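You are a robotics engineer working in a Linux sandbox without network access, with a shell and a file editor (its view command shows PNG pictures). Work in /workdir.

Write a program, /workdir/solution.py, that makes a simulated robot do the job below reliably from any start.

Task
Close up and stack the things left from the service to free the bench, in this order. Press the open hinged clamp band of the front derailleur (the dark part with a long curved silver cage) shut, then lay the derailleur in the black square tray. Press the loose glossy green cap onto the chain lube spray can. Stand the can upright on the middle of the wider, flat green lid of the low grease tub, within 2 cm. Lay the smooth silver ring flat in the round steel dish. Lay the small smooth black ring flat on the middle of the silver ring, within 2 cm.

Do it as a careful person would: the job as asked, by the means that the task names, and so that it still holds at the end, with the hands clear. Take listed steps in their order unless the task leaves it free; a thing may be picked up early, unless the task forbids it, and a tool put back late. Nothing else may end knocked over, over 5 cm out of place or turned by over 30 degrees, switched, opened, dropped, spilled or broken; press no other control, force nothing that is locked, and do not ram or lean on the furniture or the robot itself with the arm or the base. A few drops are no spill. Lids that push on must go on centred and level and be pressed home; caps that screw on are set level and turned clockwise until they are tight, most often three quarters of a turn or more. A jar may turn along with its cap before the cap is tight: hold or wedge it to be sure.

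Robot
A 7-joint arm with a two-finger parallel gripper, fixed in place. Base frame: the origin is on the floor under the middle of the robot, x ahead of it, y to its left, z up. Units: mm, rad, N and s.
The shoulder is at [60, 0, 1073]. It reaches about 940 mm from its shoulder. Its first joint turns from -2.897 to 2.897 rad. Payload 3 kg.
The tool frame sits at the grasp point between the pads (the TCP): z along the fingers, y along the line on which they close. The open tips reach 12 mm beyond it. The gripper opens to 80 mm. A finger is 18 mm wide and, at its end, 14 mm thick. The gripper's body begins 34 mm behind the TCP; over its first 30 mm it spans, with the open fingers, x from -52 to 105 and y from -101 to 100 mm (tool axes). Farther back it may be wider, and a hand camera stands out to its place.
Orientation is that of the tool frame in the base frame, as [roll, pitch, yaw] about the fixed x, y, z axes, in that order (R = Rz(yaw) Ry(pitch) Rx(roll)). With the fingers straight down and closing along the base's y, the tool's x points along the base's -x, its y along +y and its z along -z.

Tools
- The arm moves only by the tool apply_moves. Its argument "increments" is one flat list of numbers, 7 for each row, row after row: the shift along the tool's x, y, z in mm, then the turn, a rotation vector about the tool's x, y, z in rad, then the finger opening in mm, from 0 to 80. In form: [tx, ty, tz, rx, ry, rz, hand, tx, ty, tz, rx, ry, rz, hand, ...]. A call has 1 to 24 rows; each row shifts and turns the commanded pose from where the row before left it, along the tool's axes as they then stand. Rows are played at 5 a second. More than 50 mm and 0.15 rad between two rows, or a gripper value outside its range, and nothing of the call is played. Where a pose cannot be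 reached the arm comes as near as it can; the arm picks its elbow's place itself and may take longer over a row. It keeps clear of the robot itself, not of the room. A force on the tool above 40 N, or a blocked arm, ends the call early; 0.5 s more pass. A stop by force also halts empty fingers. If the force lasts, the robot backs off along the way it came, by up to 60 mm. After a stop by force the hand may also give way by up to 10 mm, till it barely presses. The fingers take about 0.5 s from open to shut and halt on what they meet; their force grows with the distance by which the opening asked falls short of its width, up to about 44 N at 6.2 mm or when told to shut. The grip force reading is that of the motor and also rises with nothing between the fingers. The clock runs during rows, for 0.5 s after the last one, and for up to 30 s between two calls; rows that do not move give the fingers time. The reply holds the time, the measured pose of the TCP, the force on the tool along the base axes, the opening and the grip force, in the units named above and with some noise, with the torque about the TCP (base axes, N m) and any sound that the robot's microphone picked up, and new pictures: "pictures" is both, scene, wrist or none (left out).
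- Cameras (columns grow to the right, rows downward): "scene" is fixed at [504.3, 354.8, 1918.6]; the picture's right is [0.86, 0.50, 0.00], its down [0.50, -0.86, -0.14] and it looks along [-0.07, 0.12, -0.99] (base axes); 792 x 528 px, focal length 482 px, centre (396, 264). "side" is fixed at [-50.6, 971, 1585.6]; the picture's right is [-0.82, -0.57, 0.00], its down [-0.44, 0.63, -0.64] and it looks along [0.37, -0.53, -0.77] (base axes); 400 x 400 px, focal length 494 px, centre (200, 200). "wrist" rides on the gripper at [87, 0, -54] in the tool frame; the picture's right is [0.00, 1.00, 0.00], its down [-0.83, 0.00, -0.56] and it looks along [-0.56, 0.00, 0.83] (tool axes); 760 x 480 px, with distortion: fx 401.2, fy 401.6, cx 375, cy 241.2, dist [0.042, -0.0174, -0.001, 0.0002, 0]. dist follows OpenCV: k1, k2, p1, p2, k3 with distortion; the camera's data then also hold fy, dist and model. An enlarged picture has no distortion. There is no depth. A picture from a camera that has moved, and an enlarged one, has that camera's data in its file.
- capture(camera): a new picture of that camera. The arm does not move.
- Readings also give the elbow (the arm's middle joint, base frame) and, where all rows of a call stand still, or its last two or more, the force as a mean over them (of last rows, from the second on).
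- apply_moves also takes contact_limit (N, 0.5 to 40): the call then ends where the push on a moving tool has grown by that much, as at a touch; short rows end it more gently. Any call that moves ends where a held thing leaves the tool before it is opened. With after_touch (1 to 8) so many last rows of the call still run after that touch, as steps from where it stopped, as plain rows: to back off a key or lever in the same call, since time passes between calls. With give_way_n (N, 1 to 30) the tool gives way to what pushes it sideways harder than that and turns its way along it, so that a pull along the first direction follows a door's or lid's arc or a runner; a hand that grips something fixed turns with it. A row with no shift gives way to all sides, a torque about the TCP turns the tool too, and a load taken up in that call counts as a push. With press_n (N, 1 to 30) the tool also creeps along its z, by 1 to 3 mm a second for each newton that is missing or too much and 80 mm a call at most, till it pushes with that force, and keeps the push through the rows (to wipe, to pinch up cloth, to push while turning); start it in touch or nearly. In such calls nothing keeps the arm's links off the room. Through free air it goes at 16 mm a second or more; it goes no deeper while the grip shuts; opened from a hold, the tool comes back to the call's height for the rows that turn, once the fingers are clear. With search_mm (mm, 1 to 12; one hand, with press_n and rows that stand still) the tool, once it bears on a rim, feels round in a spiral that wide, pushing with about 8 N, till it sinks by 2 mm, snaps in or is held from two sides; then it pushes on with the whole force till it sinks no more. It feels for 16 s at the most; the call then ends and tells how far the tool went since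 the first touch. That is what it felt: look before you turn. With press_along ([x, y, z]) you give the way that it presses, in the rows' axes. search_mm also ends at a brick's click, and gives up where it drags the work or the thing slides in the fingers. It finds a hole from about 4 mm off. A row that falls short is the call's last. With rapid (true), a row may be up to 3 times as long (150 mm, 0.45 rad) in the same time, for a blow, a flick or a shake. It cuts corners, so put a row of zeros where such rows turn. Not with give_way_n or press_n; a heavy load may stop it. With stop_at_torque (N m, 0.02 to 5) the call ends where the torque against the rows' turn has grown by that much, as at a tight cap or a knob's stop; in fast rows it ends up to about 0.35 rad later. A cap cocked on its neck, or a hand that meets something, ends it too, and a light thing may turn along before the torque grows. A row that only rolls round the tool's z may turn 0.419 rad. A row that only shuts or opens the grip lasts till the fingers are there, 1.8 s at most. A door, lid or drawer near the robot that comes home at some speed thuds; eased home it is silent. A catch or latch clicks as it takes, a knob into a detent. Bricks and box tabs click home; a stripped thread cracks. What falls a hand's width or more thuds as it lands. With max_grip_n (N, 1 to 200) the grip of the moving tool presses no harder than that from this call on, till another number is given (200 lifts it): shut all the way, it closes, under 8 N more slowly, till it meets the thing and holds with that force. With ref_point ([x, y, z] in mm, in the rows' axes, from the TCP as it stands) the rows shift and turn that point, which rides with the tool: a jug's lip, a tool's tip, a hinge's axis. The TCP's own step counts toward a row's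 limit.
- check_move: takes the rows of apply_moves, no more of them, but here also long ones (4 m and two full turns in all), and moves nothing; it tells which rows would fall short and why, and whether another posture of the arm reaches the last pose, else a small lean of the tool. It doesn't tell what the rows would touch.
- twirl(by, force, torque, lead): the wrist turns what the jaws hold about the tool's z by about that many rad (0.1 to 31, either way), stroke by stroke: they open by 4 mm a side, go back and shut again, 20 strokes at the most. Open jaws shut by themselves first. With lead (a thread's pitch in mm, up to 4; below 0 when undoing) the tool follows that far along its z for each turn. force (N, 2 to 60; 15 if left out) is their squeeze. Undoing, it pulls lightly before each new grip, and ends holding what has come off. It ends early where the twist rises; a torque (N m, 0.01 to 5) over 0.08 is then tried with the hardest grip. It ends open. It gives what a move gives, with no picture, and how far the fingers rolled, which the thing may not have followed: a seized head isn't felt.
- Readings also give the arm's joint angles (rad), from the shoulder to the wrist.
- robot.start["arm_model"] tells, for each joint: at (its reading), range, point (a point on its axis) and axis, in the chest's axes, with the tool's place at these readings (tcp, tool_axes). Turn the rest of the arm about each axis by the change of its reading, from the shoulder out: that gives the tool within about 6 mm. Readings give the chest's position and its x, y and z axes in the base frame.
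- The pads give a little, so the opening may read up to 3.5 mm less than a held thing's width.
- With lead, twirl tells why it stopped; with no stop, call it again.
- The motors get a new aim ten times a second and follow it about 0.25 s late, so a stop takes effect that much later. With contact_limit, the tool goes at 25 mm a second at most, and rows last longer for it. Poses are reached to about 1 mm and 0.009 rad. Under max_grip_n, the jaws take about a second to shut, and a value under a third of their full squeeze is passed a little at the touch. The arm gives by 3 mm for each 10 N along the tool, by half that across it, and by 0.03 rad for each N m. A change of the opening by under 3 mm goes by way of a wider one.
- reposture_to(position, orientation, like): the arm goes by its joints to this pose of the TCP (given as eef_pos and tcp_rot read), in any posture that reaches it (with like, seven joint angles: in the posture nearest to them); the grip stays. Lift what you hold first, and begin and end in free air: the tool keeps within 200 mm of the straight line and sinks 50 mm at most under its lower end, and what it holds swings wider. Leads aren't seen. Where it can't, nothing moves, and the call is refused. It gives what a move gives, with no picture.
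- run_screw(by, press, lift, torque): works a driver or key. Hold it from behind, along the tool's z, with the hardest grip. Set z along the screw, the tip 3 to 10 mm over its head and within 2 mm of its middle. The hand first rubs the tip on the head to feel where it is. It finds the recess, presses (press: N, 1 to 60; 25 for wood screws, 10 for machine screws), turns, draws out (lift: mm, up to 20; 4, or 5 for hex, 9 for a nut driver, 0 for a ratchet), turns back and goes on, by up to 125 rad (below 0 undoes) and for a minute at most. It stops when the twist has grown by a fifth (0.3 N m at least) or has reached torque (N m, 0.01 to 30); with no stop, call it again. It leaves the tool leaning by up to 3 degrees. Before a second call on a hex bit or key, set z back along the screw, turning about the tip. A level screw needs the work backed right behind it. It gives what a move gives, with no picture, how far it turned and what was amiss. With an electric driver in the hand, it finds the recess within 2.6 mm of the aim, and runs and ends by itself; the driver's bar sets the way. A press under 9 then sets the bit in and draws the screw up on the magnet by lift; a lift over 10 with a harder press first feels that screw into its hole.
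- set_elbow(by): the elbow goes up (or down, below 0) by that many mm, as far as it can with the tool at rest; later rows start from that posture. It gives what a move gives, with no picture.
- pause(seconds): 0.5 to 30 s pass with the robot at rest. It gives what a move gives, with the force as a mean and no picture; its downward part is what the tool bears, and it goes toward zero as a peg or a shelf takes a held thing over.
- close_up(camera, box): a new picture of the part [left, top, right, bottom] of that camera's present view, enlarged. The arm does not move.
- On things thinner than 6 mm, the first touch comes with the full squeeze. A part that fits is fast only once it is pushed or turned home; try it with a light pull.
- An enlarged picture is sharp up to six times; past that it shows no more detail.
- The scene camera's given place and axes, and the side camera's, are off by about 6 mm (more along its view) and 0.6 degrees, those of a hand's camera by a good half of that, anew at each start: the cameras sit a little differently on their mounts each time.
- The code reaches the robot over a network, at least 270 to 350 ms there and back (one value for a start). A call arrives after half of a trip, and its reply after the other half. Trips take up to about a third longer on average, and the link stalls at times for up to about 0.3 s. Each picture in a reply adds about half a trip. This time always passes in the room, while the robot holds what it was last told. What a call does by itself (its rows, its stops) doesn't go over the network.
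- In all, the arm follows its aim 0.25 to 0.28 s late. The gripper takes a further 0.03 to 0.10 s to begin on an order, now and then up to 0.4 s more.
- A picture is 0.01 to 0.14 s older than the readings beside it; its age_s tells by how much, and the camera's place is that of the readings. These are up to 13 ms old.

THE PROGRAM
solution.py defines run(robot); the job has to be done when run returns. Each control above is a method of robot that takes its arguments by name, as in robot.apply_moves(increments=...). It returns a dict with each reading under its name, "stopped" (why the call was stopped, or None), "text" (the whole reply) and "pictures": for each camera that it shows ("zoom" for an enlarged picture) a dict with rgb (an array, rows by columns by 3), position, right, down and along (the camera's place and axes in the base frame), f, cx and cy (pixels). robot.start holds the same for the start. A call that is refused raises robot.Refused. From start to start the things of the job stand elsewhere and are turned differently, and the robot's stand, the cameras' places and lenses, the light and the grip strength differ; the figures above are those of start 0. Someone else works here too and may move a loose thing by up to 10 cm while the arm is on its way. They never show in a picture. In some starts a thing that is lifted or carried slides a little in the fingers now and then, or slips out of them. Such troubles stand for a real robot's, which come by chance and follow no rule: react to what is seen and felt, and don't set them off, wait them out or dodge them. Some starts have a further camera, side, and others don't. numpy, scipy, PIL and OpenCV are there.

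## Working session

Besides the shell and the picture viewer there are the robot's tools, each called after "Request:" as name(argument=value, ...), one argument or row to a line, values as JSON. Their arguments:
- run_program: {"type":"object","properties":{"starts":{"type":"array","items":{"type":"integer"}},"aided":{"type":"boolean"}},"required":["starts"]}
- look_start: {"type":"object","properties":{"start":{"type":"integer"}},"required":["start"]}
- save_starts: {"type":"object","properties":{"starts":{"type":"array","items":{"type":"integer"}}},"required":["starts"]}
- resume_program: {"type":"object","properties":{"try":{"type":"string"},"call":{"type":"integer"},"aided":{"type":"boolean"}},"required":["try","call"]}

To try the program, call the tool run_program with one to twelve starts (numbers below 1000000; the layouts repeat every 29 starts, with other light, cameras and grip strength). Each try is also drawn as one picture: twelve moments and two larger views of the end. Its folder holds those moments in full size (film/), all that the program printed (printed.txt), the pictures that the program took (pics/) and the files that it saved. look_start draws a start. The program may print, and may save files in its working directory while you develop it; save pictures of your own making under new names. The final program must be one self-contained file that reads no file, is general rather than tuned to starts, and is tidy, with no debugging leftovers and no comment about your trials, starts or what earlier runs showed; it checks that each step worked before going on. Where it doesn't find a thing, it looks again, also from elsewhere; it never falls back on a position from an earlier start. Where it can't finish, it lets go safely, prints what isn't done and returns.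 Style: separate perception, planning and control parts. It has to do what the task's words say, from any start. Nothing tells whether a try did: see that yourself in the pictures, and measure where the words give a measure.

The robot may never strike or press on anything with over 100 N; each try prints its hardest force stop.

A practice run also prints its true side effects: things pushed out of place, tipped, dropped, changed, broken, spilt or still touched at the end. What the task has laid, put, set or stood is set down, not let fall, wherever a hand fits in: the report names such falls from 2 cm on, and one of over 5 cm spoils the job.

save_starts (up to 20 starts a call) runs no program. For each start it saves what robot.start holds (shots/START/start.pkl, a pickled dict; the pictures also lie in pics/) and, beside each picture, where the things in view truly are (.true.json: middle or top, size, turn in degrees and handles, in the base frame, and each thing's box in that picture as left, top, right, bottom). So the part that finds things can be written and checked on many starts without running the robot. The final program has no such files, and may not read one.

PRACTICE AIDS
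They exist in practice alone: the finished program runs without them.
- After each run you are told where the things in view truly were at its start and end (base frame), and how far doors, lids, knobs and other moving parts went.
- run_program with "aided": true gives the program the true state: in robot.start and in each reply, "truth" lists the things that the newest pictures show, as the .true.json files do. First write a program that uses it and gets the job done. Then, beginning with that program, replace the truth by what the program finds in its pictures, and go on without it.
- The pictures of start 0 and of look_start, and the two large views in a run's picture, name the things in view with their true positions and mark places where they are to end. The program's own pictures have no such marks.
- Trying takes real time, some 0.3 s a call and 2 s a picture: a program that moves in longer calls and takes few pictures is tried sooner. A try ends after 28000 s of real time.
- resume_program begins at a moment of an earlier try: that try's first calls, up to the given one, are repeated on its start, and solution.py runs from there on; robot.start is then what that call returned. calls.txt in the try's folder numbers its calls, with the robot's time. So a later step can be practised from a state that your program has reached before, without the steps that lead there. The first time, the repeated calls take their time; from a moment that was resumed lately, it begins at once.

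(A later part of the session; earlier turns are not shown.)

```bash
cd /workdir && cat src/p2_planning.py
```

```text
# ======================================================================================
# Planning: what the arm reaches, what the hand clears, and how things are held and placed
# ======================================================================================

FINGER_TIP, FINGER_WIDTH, PAD_MIDDLE, PALM, END_GRIP, TIP_GAP = 12.0, 18.0, 4.5, 34.0, 12.0, 2.4
CLUTTER_HEIGHT, TRAVEL_HEIGHT, REACH = 45.0, 265.0, 950.0


def tool_axes(bearing, lean=0.0):
    """Fingers down, the camera's side towards the bearing; lean tips the fingers that way."""
    return about_z(bearing) @ rot([0.0, -lean, 0.0]) @ np.diag([1.0, -1.0, -1.0])


class ArmModel:
    """The arm's joints: which tool poses it reaches with its elbow up, and the ways between them."""

    def __init__(self, start):
        model, chest = start["arm_model"], np.array(start["chest position"])
        self.angles, self.limits = np.array(model["at"]), np.array(model["range"])
        self.points, self.axes = np.array(model["point"]) + chest, [unit(a) for a in model["axis"]]
        self.tool = Pose(np.array(model["tcp"]) + chest, np.array(model["tool_axes"]).T)
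        self.shoulder, self.middle_roll = self.points[0], self.limits[6].mean()

    def forward(self, angles):
        """The tool's pose, and a point on and the direction of each joint's axis."""
        moved, points, axes = Pose(), [], []
        for point, axis, change in zip(self.points, self.axes, angles - self.angles):
            points.append(moved.world(point))
            axes.append(moved.R @ axis)
            turn = rot(axis * change)
            moved = moved @ Pose(point - turn @ point, turn)
        return moved @ self.tool, np.array(points), np.array(axes)

    def solve(self, pose):
        """Joint angles for a tool pose with the upper arm unturned, or None."""
        _, azimuth, _, _, _, roll = self.split(pose)
        angles = np.array([azimuth, 0.5, 0.0, 1.7, 0.0, 0.8, roll])
        low, high = self.limits[:, 0] + 0.08, self.limits[:, 1] - 0.08
        low[3], low[5] = 0.6, 0.12
        for _ in range(25):
            tool, points, axes = self.forward(angles)
            error = np.append((pose.p - tool.p) / 300, cv2.Rodrigues(pose.R @ tool.R.T)[0])
            if np.linalg.norm(error) < 2e-3:
                return angles
            jacobian = np.vstack([np.cross(axes, tool.p - points).T / 300, axes.T]) * [1, 1, 0, 1, 1, 1, 1]
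            step = jacobian.T @ np.linalg.solve(jacobian @ jacobian.T + 1e-3 * np.eye(6), error)
            angles = np.clip(angles + step * min(1.0, 0.5 / np.abs(step).max()), low, high)
        return None

    def strain(self, pose):
        """A cost that grows as the pose takes the joints near their ends; infinite beyond them."""
        q = self.solve(pose)
        if q is None:
            return math.inf
        excess = [1.5 * (abs(q[6] - self.middle_roll) - 1.9), 5 * (1.1 - q[3]), 3 * (0.5 - q[5]), abs(q[4]) - 0.8]
        return float(np.sum(np.maximum(excess, 0) ** 2))

    def split(self, pose):
        """A tool pose as radius, azimuth, height, two angles of lean and the wrist's roll."""
        x, y, _ = pose.p - self.shoulder
        azimuth = math.atan2(y, x)
        R = about_z(-azimuth) @ pose.R
        lean = swing(-UP, R[:, 2])
        roll = wrap(math.pi - Pose(R=rot(-lean) @ R).yaw - self.middle_roll) + self.middle_roll
        return np.array([math.hypot(x, y), azimuth, pose.p[2], *lean[:2], roll])

    def join(self, parts):
        radius, azimuth, z, lean_x, lean_y, roll = parts
        R = about_z(azimuth) @ rot([lean_x, lean_y, 0.0]) @ tool_axes(math.pi - roll)
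        return Pose(self.shoulder + radius * heading(azimuth), R).at_height(z)

    def between(self, start, end, shares):
        a, b = self.split(start), self.split(end)
        return [self.join(a + (b - a) * share) for share in shares]

    def leg(self, start, end, pace):
        """Poses from start to end, at most pace apart, that ease in and out."""
        marks = self.between(start, end, np.linspace(0, 1, 7))
        shift, turn = 6 * np.max([a.gap(b) for a, b in zip(marks, marks[1:])], axis=0)
        count = max(1, math.ceil(math.pi / 2 * max(shift / pace, turn / 0.14)))
        return self.between(start, end, (1 - np.cos(np.arange(1, count + 1) * math.pi / count)) / 2)

    def leaned_out(self, pose, angle):
        """The pose with the fingers tipped away from the shoulder, which adds to the reach."""
        return pose.turned(angle * heading(self.split(pose)[1] - math.pi / 2), pose.p)


# A way to hold a thing: the TCP in the thing's frame, the width between the pads, and their opening before and after.
Grip = namedtuple("Grip", "cost tcp width opening")


class Hold:
    """A thing in the hand: its shape, the grip, its pose in the tool's frame, and where it was taken."""

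    def __init__(self, shape, grip, pose=None, origin=None):
        self.shape, self.grip, self.origin = shape, grip, origin
        self.pose = pose or grip.tcp.inverse()

    def tool_for(self, thing):
        return thing @ self.pose.inverse()

    def swung(self, angle):
        """The hold after a fallen thing has turned towards upright by the angle between the pads."""
        return Hold(self.shape, self.grip, self.pose.turned(-angle * self.pose.R[:, 1], UP * PAD_MIDDLE), self.origin)


def hand_boxes(opening):
    """The hand as boxes (low corner, high corner) in the tool's frame, the two finger tips first."""
    half = opening / 2
    slices = [(14.5, -7, 11), (19, -15, -7), (24, -25, -15), (29, -36, -25)]
    fingers = [np.sort([(-10, side * half, low), (10, side * (half + thick), high)], axis=0)
               for thick, low, high in slices for side in (-1, 1)]
    body = [((-33, -102, -105), (33, 102, -PALM)), ((-54, -40, -105), (0, 40, -PALM - 4)),
            ((0, -50, -95), (106, 50, -PALM)), ((-55, -55, -215), (55, 55, -105)), ((-95, -95, -330), (95, 95, -165))]
    return np.array(fingers + body, float)


def box_distances(boxes, points):
    """The distance from each box to each point."""
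    beyond = np.maximum(np.maximum(boxes[:, :1] - points, points - boxes[:, 1:]), 0)
    return np.linalg.norm(beyond, axis=2)


def across(shape, cost, tcp):
    return Grip(cost, tcp, 2 * shape.radius, min(80.0, 2 * shape.radius + 15))


def round_grips(shape, leans):
    """Ways to hold an upright round thing from above."""
    grips = []
    for lean in leans:
        depth = min(23.0, (PALM - 4 - 32 * math.sin(lean)) / math.cos(lean))
        lowest = FINGER_TIP * math.cos(lean) + 9 * math.sin(lean) + TIP_GAP
        grips.append(across(shape, 4 * lean, Pose([0, 0, max(shape.height - depth, lowest)], tool_axes(0, lean))))
    return grips


def ring_grips(shape):
    """A ring is held across; where there is no room for that, by its wall, with one finger inside."""
    inside = math.sqrt(RING_BORE ** 2 - FINGER_WIDTH ** 2 / 4)
    width = shape.radius - inside
    walls = [Grip(4.0, Pose([0, side * (inside + width / 2), FINGER_TIP + TIP_GAP], tool_axes(0)), width, width + 9)
             for side in (-1, 1)]
    return round_grips(shape, [0, 0.15]) + walls


def fallen_grips(shape, pose):
    """Ways to hold a fallen round thing across its top end, or its foot if it stands on its head."""
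    point = UP * (END_GRIP if pose.tilt > 2.2 else shape.height - END_GRIP)
    axes = [(abs(lean), pose.R.T @ tool_axes(pose.bearing + side, lean))
            for side, leans in [(0, (0, -0.22, -0.44, 0.3)), (math.pi, (0, 0.3, 0.6, 0.9))] for lean in leans]
    return [across(shape, cost, Pose(point - PAD_MIDDLE * R[:, 2], R)) for cost, R in axes]


def body_grips(shape, pose):
    """Ways to hold a lying round thing across its body, so that it stays level."""
    axes = [pose.R.T @ tool_axes(pose.bearing + side) for side in (0, math.pi)]
    return [across(shape, abs(share - 0.45), Pose(UP * share * shape.height - PAD_MIDDLE * R[:, 2], R))
            for share in (0.45, 0.3, 0.6) for R in axes]


CLAMP_SIDES = [tool_axes(math.pi / 2), tool_axes(-math.pi / 2)]
LEANS = [0, 0.15, 0.3, 0.42, 0.54, 0.66]
GRIPS = {DERAILLEUR: [Grip(0.0, Pose([HINGE[0], -14, 24], R), BAND_WIDTH, BAND_WIDTH + 10) for R in CLAMP_SIDES],
         CAP: round_grips(CAP, LEANS), CAPPED_CAN: round_grips(CAPPED_CAN, LEANS),
         SILVER_RING: ring_grips(SILVER_RING), BLACK_RING: ring_grips(BLACK_RING)}
SAG = {DERAILLEUR: 20.0}  # Its body may swing down about the band's hinge while it is carried.


def band_stroke():
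    """TCP points (derailleur's frame) at which the shut fingers swing the band nearly shut.

    The fingers' near edge first pushes the lug over the top; their far edge then bears on the bow.
    """
    lug = [Pose(HINGE, rot([a, 0, 0])).world([0, 39, 4]) + [0, -9, 12.5] for a in np.radians(np.arange(100, 39, -5))]
    bow = [Pose(HINGE, rot([-a, 0, 0])).world([0, 11, 28.5]) + [0, 9, 12.5] for a in np.radians(np.arange(5, 36, 5))]
    return [lug[0] - [0, 7.5, 0.7]] + lug + bow


BAND_PRESSED = BAND_CENTRE + UP * (BAND_RADIUS + 12.8)


class Planner:
    """Chooses tool poses and routes from what is known of the bench."""

    def __init__(self, model, bench):
        self.model, self.bench = model, bench

    def surroundings(self, near, reach, without=()):
        skins = [pose.world(shape.skin) for shape, pose in self.bench.poses.items()
                 if shape not in without and flat_distance(pose.p, near) < reach + shape.radius]
        return np.vstack(skins + [np.full((1, 3), 1e5)])

    def crowding(self, tool, opening, without, litter=None):
        """A cost for how near the hand comes to the bench and other things, at a pose and on the way down."""
        boxes, points = hand_boxes(opening), self.surroundings(tool.p, 350, without)
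        gap = min(box_distances(boxes, tool.raised(rise).local(points)).min() for rise in (0, 40, 90, 150))
        lowest = tool.p[2] + (boxes[-5:] * tool.R[2]).min(1).sum(1).min()
        gap = min(gap, 2 * (lowest - self.bench.height - 7))
        cost = math.inf if gap < 1 else 6 * max(0.0, 1 - gap / 35) ** 3 + 2 * max(0.0, 4 - gap)
        if litter is not None and len(litter):
            gaps = box_distances(boxes[:2], tool.local(level(litter[:, :2], tool.p[2]))).min(0)
            cost += min(3.0, 0.2 * np.maximum(0, 1 - gaps / 10).sum())
        return cost

    def best(self, options, start, opening, without, litter=None):
        """The cheapest of the options (cost, tool pose, ...), with its whole cost first."""
        roll = self.model.split(start)[5]
        ranked = sorted([(option[0] + 0.15 * abs(self.model.split(option[1])[5] - roll), k)
                         for k, option in enumerate(options)])
        best = (math.inf,)
        for cost, k in ranked:
            tool = options[k][1]
            for extra in (lambda: self.model.strain(tool), lambda: self.crowding(tool, opening, without, litter),
                          lambda: self.model.strain(tool.at_height(max(tool.p[2], self.bench.height + TRAVEL_HEIGHT)))):
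                if cost < best[0]:
                    cost += extra()
            if cost < best[0]:
                best = (cost, *options[k][1:])
        return best

    def leaning(self, tools, costs=None):
        """Options for tool poses that may be tipped a little where the arm is short of reach."""
        return [(cost + 25 * angle, self.model.leaned_out(tool, angle))
                for tool, cost in zip(tools, costs or [0.0] * len(tools)) for angle in (0.0, 0.08, 0.16)]

    def pick(self, shape, grip, start, litter=None):
        """The cost and the tool pose for taking the thing with this grip."""
        pose = self.bench.poses[shape]
        if isinstance(shape, Turned) and abs(pose.axis[2]) > 0.8:
            options = [(0.0, pose @ Pose(R=about_z(bearing)) @ grip.tcp) for bearing in BEARINGS]
        else:
            options = self.leaning([pose @ grip.tcp])
        return self.best(options, start, grip.opening, [shape], litter)

    def centred(self, hold, target, rise, start):
        """The cost and the tool pose for setting a round thing on the target's middle."""
        pose = self.bench.poses[target]
        options = [(0.0, hold.tool_for(Pose(pose.p + UP * rise, about_z(bearing)))) for bearing in BEARINGS]
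        return self.best(options, start, hold.grip.opening, [hold.shape, target])

    def in_tray(self, hold, wheels, start):
        """The cost and the tool pose for laying the derailleur on a free part of the tray's floor."""
        tray = self.bench.poses[TRAY]
        fingers = hold.pose.local(lattice([-10, 10], [-32, -14, 14, 32], [0]))
        low = np.vstack([DERAILLEUR.skin[DERAILLEUR.skin[:, 2] < 1], fingers, lattice([0, 12], [-36, -18, 0, 18], [0])])
        high = DERAILLEUR.skin[DERAILLEUR.skin[:, 2] > 30]
        body = hold.pose.local(np.vstack([lattice([-33, 33], [-102, 102], [0]), lattice([106], [-50, 50], [0])]))
        places = lattice(np.arange(-45, 46, 5), np.arange(-60, 61, 5), [0])
        nearest = cKDTree(np.vstack([wheels[:, :2], [[1e4, 1e4]]]))
        tools, costs = [], []
        for turn in np.radians(np.arange(0, 360, 10)):
            foot, cage, hand = (places[:, None, :2] + (part @ about_z(turn).T)[:, :2] for part in (low, high, body))
            cost = (np.maximum(np.abs(foot) - TRAY_INSIDE + 10, 0).max((1, 2)) * 1.0
                    + np.maximum(9 - nearest.query(foot)[0], 0).sum(1) * 0.3
                    + np.maximum(np.abs(cage) - TRAY_INSIDE - 4, 0).max((1, 2)) * 0.06
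                    + np.maximum(np.abs(hand) - TRAY_INSIDE - 35, 0).max((1, 2)) * 0.02
                    + np.linalg.norm(places, axis=1) * 0.01)
            grips = tray.world(places + about_z(turn) @ hold.pose.inverse().p)
            ranges = np.linalg.norm((grips - self.model.shoulder)[:, :2], axis=1)
            for k in {cost.argmin(), (cost + np.maximum(ranges - 765, 0) * 0.1).argmin()}:
                tools.append(hold.tool_for(tray @ Pose(places[k] + UP * TRAY_FLOOR, about_z(turn))))
                costs.append(cost[k])
        return self.best(self.leaning(tools, costs), start, hold.grip.opening, [DERAILLEUR, TRAY])

    def righted(self, hold, tilt, start):
        """The cost and the tool pose for setting a thing down at home, so near the tilt that it drops to it."""
        shape, options = hold.shape, []
        middle = self.bench.homes[shape].world(UP * shape.height / 2)
        for short in (0.0, 0.2, 0.35, 0.5) if shape is CAP else (0.0,):
            for bearing in BEARINGS:
                thing = Pose(middle, tipped(bearing, tilt + short)) @ Pose(-UP * shape.height / 2)
                thing = thing.raised(self.bench.height - thing.world(shape.hull)[:, 2].min())
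                options.append((15 * short ** 2, hold.tool_for(thing)))
        return self.best(options, start, hold.grip.opening, [shape])

    def aside(self, hold, lying, litter, start):
        """The cost and the tool pose for laying a thing down near where it lay, with more room round it."""
        shape, options = hold.shape, []
        others = cKDTree(np.vstack([self.surroundings(lying.p, 300, [shape]), litter])[:, :2])
        for shift in np.vstack([circle(25, 0, 12), circle(50, 0, 12)]):
            thing = lying.shifted(shift)
            gaps = others.query(thing.world(lattice([0], [0], np.linspace(15, shape.height - END_GRIP, 9)))[:, :2])[0]
            cost = np.maximum(shape.radius + 8 - gaps, 0).sum() + np.maximum(shape.radius + 35 - gaps[-1], 0)
            options.append((0.3 * cost + 0.02 * np.linalg.norm(shift), hold.tool_for(thing)))
        return self.best(options, start, hold.grip.opening, [shape])

    def back(self, hold, start):
        """The cost and the tool pose for setting a held thing down where it was taken."""
        turns = BEARINGS if isinstance(hold.shape, Turned) else [0.0]
        options = [(0.0, hold.tool_for(hold.origin @ Pose(R=about_z(turn)))) for turn in turns]
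        return self.best(options, start, hold.grip.opening, [hold.shape])

    def lookout(self, goal, rise, hold):
        """The pose for a last look from above the goal; a leaning hand looks past its load."""
        sideways = goal.axis * [1, 1, 0] if hold else np.zeros(3)
        return goal.raised(rise).shifted(-130 * sideways * (np.linalg.norm(sideways) > 0.1))

    def grip(self, shape, grips, place, start):
        """The grip that serves best both for taking the thing and for the given way of placing it."""
        best, best_cost = None, math.inf
        for grip in sorted(grips, key=lambda option: option.cost):
            cost = grip.cost
            if cost < best_cost:
                cost += self.pick(shape, grip, start)[0]
            if cost < best_cost:
                cost += place(Hold(shape, grip))[0]
            if cost < best_cost:
                best, best_cost = grip, cost
        return best

    def band_press(self, start):
        """The cost and the tool pose at which the stroke on the band begins."""
        pose = self.bench.poses[DERAILLEUR]
        return self.best(self.leaning([pose @ Pose(band_stroke()[0], R) for R in CLAMP_SIDES]), start, 0, [DERAILLEUR])

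    def viewpoint(self, point, camera, sight, axes, higher=0):
        """The tool pose at travel height from which the point lies along sight (camera's frame)."""
        line = axes @ camera.R @ unit(sight)
        pose = Pose(point - axes @ camera.p, axes)
        height = max(self.bench.height + TRAVEL_HEIGHT, point[2] + 170) + higher
        return pose.shifted(line * (height - pose.p[2]) / line[2])

    def view_of(self, point, camera, start, held, side=None):
        """The cost and a tool pose from which the hand camera sees the point, from a side if one is given.

        Held things stay level.
        """
        if held:
            axes = [(0.0, about_z(bearing) @ start.R) for bearing in BEARINGS]
        else:
            axes = [(2 * abs(lean), tool_axes(bearing, lean)) for bearing in BEARINGS for lean in (0, 0.3, -0.25)]
        if side is not None:
            axes = [(cost + 3 * (1 - R[:, 0] @ side), R) for cost, R in axes]
        sight = [0, -0.35 if held else -0.1, 1]
        options = [(cost, self.viewpoint(point, camera, sight, R)) for cost, R in axes]
        return self.best(options, start, 80, self.bench.poses)

    def calibration_points(self):
        """Points of the bench for the calibration, first those that the hand can go all round."""
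        points = [pose.p for pose in self.bench.poses.values()]
        points.sort(key=lambda point: abs(flat_distance(point, self.model.shoulder) - 570))
        return points[:3] + self.sweep()[:2]

    def calibration_views(self, point, camera):
        """Tool poses that show a point of the bench under well different rolls, leans and ranges."""
        back = self.model.split(Pose(point, tool_axes(0)))[1] + math.pi
        poses = []
        for roll, lean, aside, higher in ((-2.6, 0.5, 0.0, 0), (-1.4, 0.0, 0.4, 0), (1.3, 0.25, -0.4, 0),
                                          (0.0, 0.0, -0.3, 130), (0.0, 0.0, 0.1, 0)):
            trials = [self.viewpoint(point, camera, [aside, -0.1, 1], tool_axes(back - roll * share, lean), higher)
                      for share in (1.0, 0.8, 0.6, 0.4)]
            poses += [pose for pose in trials if self.model.strain(pose) < 1][:1]
        return poses

    def sweep(self):
        """Points that together cover the bench within reach, nearest to the known things first."""
        points = [self.model.shoulder * [1, 1, 0] + radius * heading(azimuth) + UP * self.bench.height
                  for radius in (480, 760) for azimuth in np.arange(-1.5, 1.9, 240 / radius)]
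        known = [pose.p for pose in self.bench.poses.values()] or [points[0]]
        return sorted(points, key=lambda point: min(flat_distance(point, other) for other in known))

    def crossing_height(self, start, goal, opening, hold):
        """The least height at which the hand goes across: high when empty, low but clear with a load."""
        height = self.bench.height + TRAVEL_HEIGHT
        if hold is None:
            return height
        way = self.model.between(start, goal, np.linspace(0, 1, 4 + int(flat_distance(start.p, goal.p) / 25)))
        load = hold.pose.world(np.vstack([hold.shape.hull, hold.shape.hull - UP * SAG.get(hold.shape, 5.0)]))
        boxes = np.vstack([hand_boxes(opening), [[load.min(0), load.max(0)]]])
        sunk = max(pose.p[2] - pose.world(load)[:, 2].min() for pose in way)
        height = max(min(height, goal.p[2]), self.bench.height + CLUTTER_HEIGHT + sunk)
        points = self.surroundings(start.p, 2000, [hold.shape])
        while min(box_distances(boxes, pose.at_height(height).local(points)).min() for pose in way) < 9:
            height += 10
        return height
```

```bash
cd /workdir && cat src/p3_control.py
```

```text
# ======================================================================================
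# Control: moving the arm, looking with its camera, taking things and setting them down
# ======================================================================================

FREE_PACE, CARRY_PACE, GUARDED_PACE, TOUCH_PACE = 42.0, 25.0, 4.5, 1.5  # mm a row
LIGHT_GRIP, FULL_GRIP = 6.0, 200.0
SLIDE = 18.0  # How far a load may have slid in the fingers unseen.


class Setback(Exception):
    """Something went otherwise than planned; the step may be tried again."""


class Missing(Exception):
    """A thing of the job was not found anywhere."""


class Arm:
    """The robot's moves, each reckoned from the pose that it last reported."""

    def __init__(self, robot, model):
        self.robot, self.model, self.jaws = robot, model, 80.0
        self.read(robot.start)

    def read(self, reply):
        self.reply, self.opening = reply, reply["opening"]
        self.pose = Pose(reply["eef_pos"], Rotation.from_euler("xyz", reply["tcp_rot"]).as_matrix())

    def call(self, control, **arguments):
        try:
            self.read(control(**arguments))
        except self.robot.Refused as refusal:
            raise Setback(f"the robot refused a move: {refusal}") from refusal

    def play(self, poses, limit=None, **options):
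        """Go through the poses. With a force limit, tells whether a touch ended the move."""
        rows = [[*a.local(b.p), *rotvec(a.R.T @ b.R), self.jaws] for a, b in zip([self.pose] + poses, poses)]
        if limit:
            options["contact_limit"] = limit
        for k in range(0, len(rows), 24):
            self.call(self.robot.apply_moves, increments=np.ravel(rows[k:k + 24]).tolist(), **options)
            stopped = self.reply["stopped"]
            if stopped and limit and "force" in stopped:
                return True
            if stopped:
                raise Setback(stopped)
        if self.pose.gap(poses[-1])[0] > 15:
            raise Setback("the arm fell short of its aim")
        return False

    def move(self, goal, pace):
        if np.max(np.array(self.pose.gap(goal)) / [0.5, 0.005]) > 1:
            self.play(self.model.leg(self.pose, goal, pace))

    def feel(self, goal, limit, pace=GUARDED_PACE):
        """Go slowly to the goal or to a touch; tells whether it touched."""
        shift, turn = self.pose.gap(goal)
        count = max(1, math.ceil(shift / pace), math.ceil(turn / 0.05))
        return self.play(self.model.between(self.pose, goal, np.arange(1, count + 1) / count), limit)

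    def creep(self, goal):
        """Go slowly to a goal in free air."""
        if self.feel(goal, 7.0) and self.feel(goal, 7.0):
            raise Setback("the hand met something on its way")

    def settle(self, goal):
        """Creep to the goal, and correct what is left of the error."""
        for _ in range(3):
            self.creep(goal)
            if np.max(np.array(self.pose.gap(goal)) / [1.0, 0.01]) < 1:
                break

    def untwist(self):
        """Long moves let the elbow drift aside till the first joint runs out; bring it back up."""
        if abs(self.reply["joint angles"][2]) > 0.5:
            self.call(self.robot.set_elbow, by=150)
        angles = self.model.solve(self.pose) if abs(self.reply["joint angles"][2]) > 0.3 else None
        if angles is not None:
            with contextlib.suppress(self.robot.Refused):
                self.read(self.robot.reposture_to(position=self.reply["eef_pos"], orientation=self.reply["tcp_rot"],
                                                  like=angles.tolist()))

    def set_jaws(self, opening, force=FULL_GRIP):
        self.jaws = min(float(opening), 80.0)
        self.play([self.pose] * 3, max_grip_n=force)

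    def weight(self):
        self.call(self.robot.pause, seconds=2.0)
        return -self.reply["force"][2]

    def heard(self, sound):
        return any(line.startswith("heard") and sound in line for line in self.reply["text"].splitlines())


class Handler:
    """Finds things with the cameras, and takes and places them under the hand camera's eye."""

    def __init__(self, robot):
        self.robot, self.bench = robot, Bench()
        self.model = ArmModel(robot.start)
        self.planner, self.arm = Planner(self.model, self.bench), Arm(robot, self.model)
        self.camera = self.arm.pose.inverse() @ camera_pose(robot.start["pictures"]["wrist"])
        self.fixed_cameras = [name for name in ("scene", "side") if name in robot.start["pictures"]]
        self.mount, self.hold = None, None
        self.view, self.view_reply, self.found_in = None, None, {}

    # ------------------------------------------------------------------------ moving

    def travel(self, goal):
        """Go up, across and down to the goal; down by feel where something near stands higher."""
        arm, pace = self.arm, CARRY_PACE if self.hold else FREE_PACE
        if flat_distance(arm.pose.p, goal.p) > 15 or arm.pose.gap(goal)[1] > 0.2:
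            height = self.planner.crossing_height(arm.pose, goal, arm.opening, self.hold)
            for pose in (arm.pose, goal):
                arm.move(pose.at_height(max(pose.p[2], height)), pace)
                if self.hold is None:
                    arm.untwist()
        near = self.planner.surroundings(goal.p, 220)[:-1]
        clear = near[:, 2].max() + 25 if len(near) else 0
        if goal.p[2] < min(clear, arm.pose.p[2]):
            arm.move(goal.at_height(min(clear, arm.pose.p[2])), CARRY_PACE)
            arm.creep(goal)
        else:
            arm.move(goal, CARRY_PACE if goal.p[2] < arm.pose.p[2] else pace)
        self.check_hold()

    def rise(self):
        self.travel(self.arm.pose.at_height(max(self.arm.pose.p[2], self.bench.height + TRAVEL_HEIGHT)))

    @staticmethod
    def chosen(plan, what):
        if math.isinf(plan[0]):
            raise Setback(f"the arm has no clear way to {what}")
        return plan[1]

    # ------------------------------------------------------------------------ looking

    def look(self):
        """The hand camera's picture from here, with the fingers and what they hold left out.

        The camera's place is reckoned from the tool's reading, so that sight and moves agree.
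        """
        if self.view_reply is not self.arm.reply:
            picture = self.robot.capture(camera="wrist")["pictures"]["wrist"]
            tool = Pose(self.arm.pose.p, camera_pose(picture).R @ self.camera.R.T)
            view = View(picture, tool @ self.camera, self.mount)
            for hull in finger_hulls(self.arm.opening):
                view.hide(tool.world(hull))
            if self.hold:
                held = tool @ self.hold.pose
                if isinstance(self.hold.shape, Turned):
                    held = held_pose(view, self.hold.shape, held, tool)
                    self.hold.pose = tool.inverse() @ held
                for part in self.hold.shape.parts:
                    view.hide(held.world(part))
            self.view, self.view_reply = view, self.arm.reply
        return self.view

    def aim_camera(self, point, side=None):
        """Bring the point into view; tells whether the arm could."""
        plan = self.planner.view_of(point, self.camera, self.arm.pose, self.hold, side)
        if not math.isinf(plan[0]):
            self.travel(plan[1])
        return not math.isinf(plan[0])

    def survey(self, shapes):
        """Take leads from the start's pictures, calibrate the hand camera, and confirm each thing with it."""
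        views = [View(self.robot.start["pictures"][name]) for name in ("scene", "wrist")]
        for shape in shapes:
            for view in views:
                leads = self.bench.leads(view, shape, self.model.shoulder, REACH)
                if leads and leads[0].match + leads[0].score > 1.25:
                    self.bench.poses[shape] = leads[0].pose
                    break
        self.calibrate_camera()
        for shape in shapes:
            try:
                self.find(shape)
            except (Missing, Setback) as reason:
                print(f"survey: {reason}")
                self.bench.poses.pop(shape, None)

    def calibrate_camera(self):
        for point in self.planner.calibration_points():
            views = []
            for pose in self.planner.calibration_views(point, self.camera):
                try:
                    self.travel(pose)
                except Setback as setback:
                    print(f"calibration: {setback}")
                views.append(self.look())
            result = calibrate(views, point)
            if result:
                self.mount = result[0]
                self.bench.set_height(result[1])
                return
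        raise Setback("the hand camera could not be calibrated")

    def places_to_look(self, shape):
        """Where it was last seen, then where the fixed cameras show it, then everywhere."""
        if shape in self.bench.poses:
            yield self.bench.poses[shape].p
        for _ in range(2):
            for name in self.fixed_cameras:
                view = View(self.robot.capture(camera=name)["pictures"][name])
                for lead in self.bench.leads(view, shape, self.model.shoulder, REACH)[:3]:
                    yield lead.pose.p
            self.aim_camera(max(self.planner.sweep()[:12], key=lambda point: flat_distance(point, self.arm.pose.p)))
        yield from self.planner.sweep()

    def in_view(self, shape):
        """Whether the camera, from where it is, has the whole of the thing's known place near it."""
        if shape not in self.bench.poses:
            return False
        points = (self.arm.pose @ self.camera).local(self.bench.poses[shape].world(shape.hull))
        slopes = points[:, :2] / np.maximum(points[:, 2:], 1)
        return points[:, 2].max() < 480 and np.all(np.abs(slopes + [0, 0.13]) < [0.8, 0.42])

    def see(self, shape, around):
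        """The thing's pose if most of it shows from here, else None."""
        pose = self.bench.recognise(self.look(), shape, around, 170)
        if pose is None or shape_support(self.view, shape, pose)[1] < 0.5:
            return None
        self.found_in[shape] = self.view
        return pose

    def find(self, shape):
        """The thing's pose, from a fresh picture of the hand camera."""
        pose = self.see(shape, self.bench.poses[shape].p) if self.in_view(shape) else None
        places = self.places_to_look(shape)
        while pose is None:
            point = next(places, None)
            if point is None:
                raise Missing(f"the {shape.name} was not found")
            if self.aim_camera(point + UP * shape.height / 2):
                pose = self.see(shape, point)
        return pose

    def approach(self, shape, plan, rise):
        """Hover over the planned tool pose, and give that pose as it is after a last look."""
        for _ in range(5):
            expected, goal = self.bench.poses[shape], self.chosen(plan(), f"the {shape.name}")
            held = self.hold.pose if self.hold else Pose()
            self.travel(self.planner.lookout(goal, rise, self.hold))
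            seen = self.bench.recognise(self.look(), shape, expected.p, 130)
            if seen is not None:
                slide = held @ self.hold.pose.inverse() if self.hold else Pose()
                fitted = seen @ expected.inverse() @ goal @ slide
                if np.max(np.array(fitted.gap(goal)) / [10, 0.12]) < 1:
                    return fitted
            if seen is None or flat_distance(seen.p, expected.p) > 10:
                self.find(shape)
        raise Setback(f"the {shape.name} was not where it had just been seen")

    # ------------------------------------------------------------------------ handling

    def litter_around(self, shape, half=80):
        pose = self.bench.poses[shape]
        view = copy.copy(self.found_in[shape])
        view.usable = view.usable.copy()
        view.hide(pose.world(shape.hull), 6)
        middle, lowest = pose.world(UP * shape.height / 2), pose.world(shape.hull)[:, 2].min()
        return clutter(view, np.append(middle[:2], lowest + 4), half)

    def take(self, shape, place, rise, grips=None):
        """Take the thing with a grip that also suits the way of placing it."""
        arm = self.arm
        self.find(shape)
        grip = self.planner.grip(shape, grips or GRIPS[shape], place, arm.pose)
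        if grip is None:
            raise Setback(f"the arm cannot both take and place the {shape.name}")
        arm.jaws = grip.opening
        goal = self.approach(shape, lambda: self.planner.pick(shape, grip, arm.pose, self.litter_around(shape)), rise)
        arm.settle(goal.raised(grip.tcp.p[2] if shape.height < 20 else 28))
        if arm.feel(goal, 6.0, 3.0):
            if arm.pose.p[2] > goal.p[2] + 3.5:
                raise Setback(f"the fingers met something on their way to the {shape.name}")
            arm.move(arm.pose.raised(1.0), TOUCH_PACE)
        arm.set_jaws(0, LIGHT_GRIP)
        arm.set_jaws(0, FULL_GRIP)
        if abs(arm.opening - grip.width) > 4:
            raise Setback(f"the fingers did not close on the {shape.name}")
        held = arm.pose.inverse() @ self.bench.poses.pop(shape)
        held = held.shifted([0, grip.tcp.inverse().p[1] - held.p[1], 0])
        if isinstance(shape, Turned):
            held.R = rot(swing(grip.tcp.R[2], held.axis)) @ grip.tcp.R.T
        self.hold = Hold(shape, grip, held, arm.pose @ held)
        if grips is None:
            self.bench.upset.discard(shape)
        arm.move(arm.pose.raised(15), GUARDED_PACE)
        self.check_hold()

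    def still_holds(self):
        return self.arm.opening > max(self.hold.grip.width - 8, 1.2)

    def check_hold(self):
        if self.hold and not self.still_holds():
            raise Setback(f"the {self.hold.shape.name} left the fingers")

    def set_down(self, goal):
        """Lower the held thing till it rests. More touches level one that sags; one that has slid stays higher."""
        sag = SAG.get(self.hold.shape, 0.0)
        self.arm.settle(goal.raised(SLIDE + 4 + sag))
        for _ in range(3):
            touched = self.arm.feel(goal.raised(-SLIDE), 9.0 if sag else 4.0, TOUCH_PACE)
            self.check_hold()
            if touched and self.arm.pose.p[2] < goal.p[2] + 5:
                return
        if not touched or self.arm.pose.p[2] > goal.p[2] + SLIDE:
            raise Setback(f"the {self.hold.shape.name} did not come to rest where it should")

    def let_go(self, rise):
        """Open the fingers a little, note where the thing is, and draw the hand up."""
        arm, hold = self.arm, self.hold
        self.note(hold.shape, arm.pose @ hold.pose)
        self.hold = None
        arm.set_jaws(hold.grip.opening)
        arm.move(arm.pose.raised(30), GUARDED_PACE * 2)
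        self.travel(arm.pose.raised(rise - 30))

    def note(self, shape, pose):
        """Take the thing to stand upright under this pose until it is seen again."""
        upright = Pose(pose.p, None if isinstance(shape, Turned) else about_z(pose.yaw))
        self.bench.poses[shape] = upright.at_height(self.bench.rest_height(shape, pose.p))

    def put(self, target, place, rise, retreat):
        """Carry the held thing to the target, set it down as place plans it, and let go."""
        goal = self.approach(target, lambda: place(self.hold), rise)
        self.travel(goal.raised(rise))
        self.set_down(goal)
        self.let_go(retreat)

    def stand_up(self, shape):
        """Bring a fallen cap or can back onto its foot: a cap on its head by way of its side."""
        for _ in range(5):
            pose = self.find(shape)
            if shape is CAP and abs(pose.axis[2]) < 0.5:
                self.aim_camera(pose.world(UP * CAP.height / 2), pose.axis)
                pose = self.find(shape)
            if self.bench.stands(shape):
                return
            tilt = math.pi / 2 if pose.tilt > 2.2 else 0.0
            angle = pose.tilt if shape is CAPPED_CAN else 0.0
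            grips = fallen_grips(shape, pose)

            def place(hold):
                return self.planner.righted(hold.swung(angle), tilt, self.arm.pose)

            if angle and self.planner.grip(shape, grips, place, self.arm.pose) is None:
                self.lay_aside(shape)
                continue
            self.take(shape, place, 55, grips)
            if angle:
                self.let_hang(angle)
            self.put_down(self.planner.righted(self.hold, tilt, self.arm.pose))
        raise Setback(f"the {shape.name} does not stay on its foot")

    def put_down(self, plan):
        goal = self.chosen(plan, f"a place for the {self.hold.shape.name}")
        self.travel(goal.raised(30))
        self.set_down(goal)
        self.let_go(70)

    def lay_aside(self, shape):
        """Move a lying thing away from what keeps the fingers from its top."""
        lying, litter = self.bench.poses[shape], self.litter_around(shape, 170)

        def place(hold):
            return self.planner.aside(hold, lying, litter, self.arm.pose)

        self.take(shape, place, 55, body_grips(shape, lying))
        self.put_down(place(self.hold))

    def let_hang(self, angle):
        """Lift a lying thing by its top in a light grip, so that it turns upright between the pads."""
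        arm, shape = self.arm, self.hold.shape
        arm.set_jaws(0, LIGHT_GRIP)
        try:
            arm.move(arm.pose.at_height(self.bench.height + shape.height + 10), 2 * GUARDED_PACE)
            arm.weight()
        finally:
            arm.set_jaws(0, FULL_GRIP)
        self.hold = self.hold.swung(angle)
        self.hold.origin = self.bench.homes[shape]
        self.check_hold()

    def recover(self):
        """After a setback: put back what is still held, open the fingers and rise."""
        for attempt in range(3):
            try:
                self.empty_hand(attempt == 0)
                self.rise()
                return
            except Setback as setback:
                print(f"freeing the hand: {setback}")

    def empty_hand(self, go_back):
        """Set a held thing down where it was taken, or else where it is; note one that is gone."""
        arm, hold = self.arm, self.hold
        arm.weight()
        if hold:
            self.bench.upset.add(hold.shape)
        if hold is None:
            if arm.jaws == 0 and arm.opening > 2:
                arm.set_jaws(arm.opening + 10)
        elif not self.still_holds():
            self.note(hold.shape, arm.pose @ hold.pose)
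            self.hold = None
        else:
            if go_back:
                self.travel(self.chosen(self.planner.back(hold, arm.pose), "where the thing was taken").raised(45))
            arm.feel(arm.pose.raised(self.bench.height - 10 - (arm.pose @ hold.pose).p[2]), 5.0, 3.0)
            self.let_go(60)
```

```bash
cd /workdir && cat src/p4_job.py; cat dev/debug.py; cat dev/x_slip.py; cat dev/mk.sh; cat dev/x_steps.py; cat dev/ed.py
```

```text
# ======================================================================================
# The job: each step, the check that it holds, and their order
# ======================================================================================

TRIES_A_STEP, TRIES_IN_ALL = 6, 24
Step = namedtuple("Step", "name do holds")


class Job:
    def __init__(self, robot):
        self.handler = Handler(robot)
        self.arm, self.planner, self.bench = self.handler.arm, self.handler.planner, self.handler.bench
        self.steps = [Step("press the clamp band shut", self.shut_band, self.band_is_shut),
                      Step("lay the derailleur in the tray", self.lay_derailleur, self.derailleur_is_in_tray),
                      Step("press the cap onto the can", self.press_cap, self.cap_is_on),
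                      Step("stand the can on the grease tub", self.stand_can, self.can_is_on_tub),
                      Step("lay the silver ring in the dish", self.lay_silver_ring, self.silver_ring_is_in_dish),
                      Step("lay the black ring on the silver ring", self.lay_black_ring, self.black_ring_is_on_silver)]
        self.done, self.doubted = set(), set()

    # ------------------------------------------------------------------------ the steps

    def shut_band(self):
        handler, arm = self.handler, self.arm
        handler.find(DERAILLEUR)
        arm.jaws = 0.0
        start = handler.approach(DERAILLEUR, lambda: self.planner.band_press(arm.pose), 55)
        pose = self.bench.poses[DERAILLEUR]
        arm.settle(start)
        arm.play([Pose(pose.world(point), start.R) for point in band_stroke()[1:]], 15.0)
        pressed = Pose(pose.world(BAND_PRESSED), start.R)
        arm.move(arm.pose.raised(10), GUARDED_PACE)
        arm.creep(pressed.raised(10))
        touched = arm.feel(pressed.raised(-11), 10.0, 1.0)
        height = arm.pose.p[2] - pressed.p[2]
        handler.travel(arm.pose.raised(80))
        may_rock = DERAILLEUR in self.bench.upset
        if not may_rock and (not touched or abs(height) > 3):
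            raise Setback("the fingers did not come to rest on the shut band")

    def lay_derailleur(self):
        def place(hold):
            tray = self.bench.poses[TRAY]
            wheels = tray.local(clutter(self.handler.found_in[TRAY], tray.p + UP * 9, 125))
            inside = np.all(np.abs(wheels[:, :2]) < np.array(TRAY_INSIDE) - 10, axis=1)
            return self.planner.in_tray(hold, wheels[inside], self.arm.pose)

        if DERAILLEUR in self.bench.upset:  # A fall may have sprung the band.
            self.shut_band()
        self.handler.find(TRAY)
        self.handler.take(DERAILLEUR, place, 90)
        self.handler.put(TRAY, place, 60, 120)

    def centring_on(self, target, rise):
        return lambda hold: self.planner.centred(hold, target, rise, self.arm.pose)

    def press_cap(self):
        handler, arm, place = self.handler, self.arm, self.centring_on(CAN, CAP_SEAT)
        if CAP in self.bench.upset:
            handler.stand_up(CAP)
        handler.find(CAN)
        handler.take(CAP, place, 60)
        seat = handler.approach(CAN, lambda: place(handler.hold), 48)
        handler.travel(seat.raised(48))
        arm.settle(seat.raised(42))
        unladen = arm.weight()
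        if not self.cap_snaps_home(seat) and not self.can_comes_along(unladen):
            raise Setback("the cap did not go home")
        del self.bench.poses[CAN]
        handler.hold = Hold(CAPPED_CAN, handler.hold.grip, handler.hold.pose @ Pose(-UP * CAP_SEAT))
        handler.let_go(70)

    def cap_snaps_home(self, seat):
        """Set the cap on the can and press it, harder each time; tells whether it was heard to snap."""
        try:
            self.handler.set_down(seat)
            for force in (15.0, 23.0, 30.0):
                self.arm.feel(self.arm.pose.raised(-35), force, TOUCH_PACE)
                if self.arm.heard("snap"):
                    return True
        except Setback as setback:
            print(f"pressing the cap: {setback}")
        return False

    def can_comes_along(self, unladen):
        """Try the cap with a light pull: when it is fast, the hand bears the can's weight."""
        arm = self.arm
        self.handler.check_hold()
        arm.settle(arm.pose.raised(8))
        fast = arm.weight() > unladen + 1.4
        if fast:
            arm.feel(arm.pose.raised(-20), 5.0, 1.0)
        return fast

    def stand_can(self):
        if CAPPED_CAN in self.bench.upset:
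            self.handler.stand_up(CAPPED_CAN)
        self.stack(CAPPED_CAN, TUB, TUB.height, 22, 70)

    def lay_silver_ring(self):
        self.stack(SILVER_RING, DISH, DISH_FLOOR, 75, 110)

    def lay_black_ring(self):
        self.stack(BLACK_RING, SILVER_RING, SILVER_RING.height, 55, 100)

    def stack(self, shape, target, top, rise, retreat):
        place = self.centring_on(target, top)
        self.handler.find(target)
        self.handler.take(shape, place, 55)
        self.handler.put(target, place, rise, retreat)

    # ------------------------------------------------------------------------ the checks

    def band_is_shut(self):
        """The band is looked at along its hinge, from the side on which nothing covers it."""
        known = self.bench.poses[DERAILLEUR]
        self.handler.aim_camera(known.world(BAND_CENTRE), -known.R[:, 0])
        pose = self.handler.find(DERAILLEUR)
        return band_opening(self.handler.view, pose) < math.radians(7)

    def derailleur_is_in_tray(self):
        pose, tray = self.handler.find(DERAILLEUR), self.bench.poses.get(TRAY)
        return tray is not None and bool(np.all(np.abs(tray.local(pose.p)[:2]) < np.array(TRAY_INSIDE) - 15))

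    def cap_is_on(self):
        pose = self.handler.find(CAPPED_CAN)
        if green_share(self.handler.view, pose, disc(24, 160)) < 0.3:
            self.bench.poses[CAN] = self.bench.poses.pop(CAPPED_CAN)
            self.bench.upset.add(CAP)
        return CAPPED_CAN in self.bench.poses

    def rests_on(self, shape, target, within):
        pose, under = self.handler.find(shape), self.bench.poses[target]
        return flat_distance(pose.p, under.p) < within and pose.p[2] > under.p[2] + 5

    def can_is_on_tub(self):
        return self.rests_on(CAPPED_CAN, TUB, 10)

    def silver_ring_is_in_dish(self):
        return self.rests_on(SILVER_RING, DISH, 35)

    def black_ring_is_on_silver(self):
        return self.rests_on(BLACK_RING, SILVER_RING, 6)

    # ------------------------------------------------------------------------ the order

    def undone(self):
        return [step for step in self.steps if step not in self.done]

    def review(self):
        """Look again at the steps that are in doubt, and reopen those that no longer hold."""
        for step in self.steps:
            if step in self.doubted & self.done and not step.holds():
                print(f"{step.name}: it no longer holds")
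                self.done.remove(step)
            self.doubted.discard(step)

    def attempt(self, step):
        """Do a step and check it. Till it holds, the step before it is in doubt; after the last, the earlier ones."""
        self.doubted.update(self.steps[:self.steps.index(step)][-1:])
        step.do()
        if not step.holds():
            raise Setback("it does not hold")
        self.done.add(step)
        self.doubted = set() if self.undone() else set(self.steps[:-2])

    def work(self):
        self.handler.survey([CAN, CAP, TUB, DISH, SILVER_RING, BLACK_RING, TRAY, DERAILLEUR])
        tried = []
        for _ in range(TRIES_IN_ALL):
            try:
                self.review()
                if not self.undone() or tried.count(self.undone()[0]) == TRIES_A_STEP:
                    return
                tried.append(self.undone()[0])
                self.attempt(tried[-1])
            except Setback as setback:
                print(f"{tried[-1].name}: {setback}")
                self.handler.recover()


def run(robot):
    job = Job(robot)
    try:
        job.work()
    except Exception as reason:  # Whatever ends the work, the hand must still be freed.
        print(f"Stopping: {reason}")
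    job.handler.recover()
    print("Not done: " + "; ".join(step.name for step in job.undone()) if job.undone() else "All steps are done.")


# ---------------------------------------------------------------- development logging
import time as _t, pickle as _pk
_LOG = open("log.txt", "w")
_T0 = _t.time()
def _log(*a): print("%5.0f" % (_t.time() - _T0), *a, file=_LOG, flush=True)
_NAMES = {"derailleur": "front derailleur", "black tray": "gear tray", "spray can": "chain lube can", "capped spray can": "chain lube can",
          "grease tub": "grease tub lid", "silver ring": "headset cup", "steel dish": "parts dish", "black ring": "headset spacer", "green cap": "lid"}
_TRUTH = {}; _JOB = []
def _f(v, n=1): return "[" + " ".join(("%." + str(n) + "f") % x for x in v) + "]"
class _Spy:
    def __init__(s, r): s.r = r; s.start = r.start; s.Refused = r.Refused; s.n = 0; s.take(r.start)
    def take(s, rep):
        for t in rep.get("truth") or []:
            if t["name"] == "derailleur clamp band":
                if abs(t["now"] - _TRUTH.get("band", 100)) > 0.9: _log("      band truth", t["now"]); _TRUTH["band"] = t["now"]
            if t["name"] not in _NAMES.values(): continue
            if t["name"] == "gear tray" and "tilt" not in t: continue
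            old = _TRUTH.get(t["name"]); _TRUTH[t["name"]] = t
            if "top" in t: t["centre"] = t["top"]
            if old and "centre" in t and "centre" in old and (np.abs(np.array(t["centre"]) - old["centre"]).max() > 3 or abs((t.get("tilt") or 0) - (old.get("tilt") or 0)) > 2):
                far = "eef_pos" in rep and flat_distance(rep["eef_pos"], t["centre"]) > 50
                if _JOB and _JOB[0].handler.hold and _NAMES[_JOB[0].handler.hold.shape.name] == t["name"]: continue
                _log("      TRUTH-MOVED" if far else "      truth", t["name"], t["centre"], t.get("yaw"), "tilt", t.get("tilt"), "was", old["centre"])
    def held(s, rep):
        h = _JOB and _JOB[0].handler.hold
        if not h or "eef_pos" not in rep: return ""
        t = [t for t in rep.get("truth") or [] if t["name"] == _NAMES[h.shape.name]]
        if not t: return ""
        tool = Pose(rep["eef_pos"], Rotation.from_euler("xyz", rep["tcp_rot"]).as_matrix()); b = tool @ h.pose
        mid = b.world([0, 0, {"derailleur": 18.4, "capped spray can": 81}.get(h.shape.name, h.shape.height / 2)])
        return "| HELD true-tool %s true-belief %s tilt %s/%.0f" % (_f(tool.local(t[0]["centre"]), 0), _f(np.array(t[0]["centre"]) - mid, 0), t[0].get("tilt"), math.degrees(b.tilt))
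    def __getattr__(s, name):
        def call(**k):
            rep = getattr(s.r, name)(**k); s.n += 1
            extra = [l for l in rep.get("text", "").splitlines() if l.startswith("heard") or "reach" in l]
            if name == "capture": _log("#%d capture" % s.n, k["camera"], "eef", _f(_JOB[0].arm.pose.p))
            elif "eef_pos" in rep:
                _log("#%d" % s.n, name[:5], "%2d" % (len(k.get("increments", [])) // 7), k.get("contact_limit", ""), "t%.0f" % rep["time_s"], _f(rep["eef_pos"]), "F", _f(rep["force"]), "op", rep["opening"], "q", _f(rep["joint angles"], 1),
                     ("touch" if "as much as was asked" in (rep["stopped"] or "") else "STOP " + rep["stopped"][:200] if rep["stopped"] else ""), *extra, s.held(rep))
            s.take(rep)
            return rep
        return call
def _wrap(cls, name, show):
    old = getattr(cls, name)
    def new(self, *a, **k):
        out = old(self, *a, **k); show(self, out, *a); return out
    setattr(cls, name, new)
def _seen(bench, out, view, shape, *a):
    if out is None: return _log("   NOT seen", shape.name); 
    t = _TRUTH.get(_NAMES[shape.name]); err = ""
    if t: err = "err " + _f(out.p[:2] - np.array(t.get("centre", t.get("top"))[:2]))
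    _log("   seen", shape.name, _f(out.p), "yaw %.0f tilt %.0f" % (math.degrees(out.yaw), math.degrees(out.tilt)), "match %.2f share %.2f" % shape_support(view, shape, out), err)
_wrap(Bench, "recognise", _seen)
_wrap(Job, "__init__", lambda j, *a: (_JOB.append(j), _log("   camera", _f(j.handler.camera.p, 2), _f(rotvec(j.handler.camera.R), 5))))
_wrap(Bench, "leads", lambda b, out, view, shape, *a: _log("   leads", shape.name, *[_f(s.pose.p[:2], 0) + "%.2f" % (s.match + s.score) for s in out[:3]]))
_wrap(Planner, "best", lambda p, out, *a: _log("   plan %.2f" % out[0], *([_f(p.model.split(out[1]), 2)] if len(out) > 1 else [])))
def _wrapf(name, show):
    old = globals()[name]
    def new(*a, **k):
        out = old(*a, **k); show(out, *a); return out
    globals()[name] = new
_wrapf("calibrate", lambda out, *a: _log("   calibrate", out and (_f(out[0].p), _f(rotvec(out[0].R), 4), "%.2f" % out[1])))
_wrapf("band_opening", lambda out, *a: _log("   band %.0f" % math.degrees(out)))
_wrapf("held_pose", lambda out, view, shape, expected, tool: _log("   held", shape.name, "shift", _f((out.p - expected.p) @ tool.R), "turn %.3f" % out.gap(expected)[1], "match %.2f -> %.2f" % (shape_support(view, shape, expected)[0], shape_support(view, shape, out)[0])))
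_print = print
def print(*a, **k):
    _print(*a, **k)
    if "file" not in k: _log("PRINT", *a)
_run = run
def run(robot):
    _run(_Spy(robot))
    _log("end")

# ---- development: let the load go in mid carry, once for each listed thing
import random
_WHICH = [DERAILLEUR, SILVER_RING, BLACK_RING]; _STEPS = [0, 1, 4, 5]
_move = Arm.move
def _move2(arm, goal, pace):
    h = _JOB[0].handler
    if not h.hold or h.hold.shape not in _WHICH or flat_distance(arm.pose.p, goal.p) < 40: return _move(arm, goal, pace)
    _WHICH.remove(h.hold.shape); rnd = random.Random(int(h.robot.start["eef_pos"][0] * 10) + len(_WHICH))
    way = arm.model.leg(arm.pose, goal, pace); k = rnd.randrange(0, max(1, len(way) - 2)); way = way[:k + 3]
    if len(way) > 24: arm.play(way[:-12]); k -= len(way) - 12; way = way[-12:]
    rows = [[*a.local(b.p), *rotvec(a.R.T @ b.R), 0 if i < k else 80] for i, (a, b) in enumerate(zip([arm.pose] + way, way))]
    arm.read(h.robot.apply_moves(increments=np.ravel(rows).tolist())); arm.set_jaws(0)
    raise Setback("deliberate slip at height %.0f" % (arm.pose.p[2] - h.bench.height))
Arm.move = _move2
_init = Job.__init__
def _init2(job, robot):
    _init(job, robot); job.steps = [job.steps[k] for k in _STEPS]
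Job.__init__ = _init2
#!/bin/bash
cd /workdir
if [ "$1" = final ]; then cat src/p*.py > solution.py; else cat src/p*.py dev/debug.py "$@" > solution.py; fi
python -m py_compile solution.py && rm -rf __pycache__ && wc -l solution.py

_init = Job.__init__
def _init2(job, robot):
    _init(job, robot); job.steps = [job.steps[k] for k in _STEPS]
Job.__init__ = _init2
def sub(f,a,b,n=1):
    s=open(f).read(); assert s.count(a)>=1,(f,a); assert n!=1 or s.count(a)==1,(f,a,s.count(a)); open(f,'w').write(s.replace(a,b))
G='src/p0_geometry.py'; V='src/p1_perception.py'; P='src/p2_planning.py'; C='src/p3_control.py'; J='src/p4_job.py'
```

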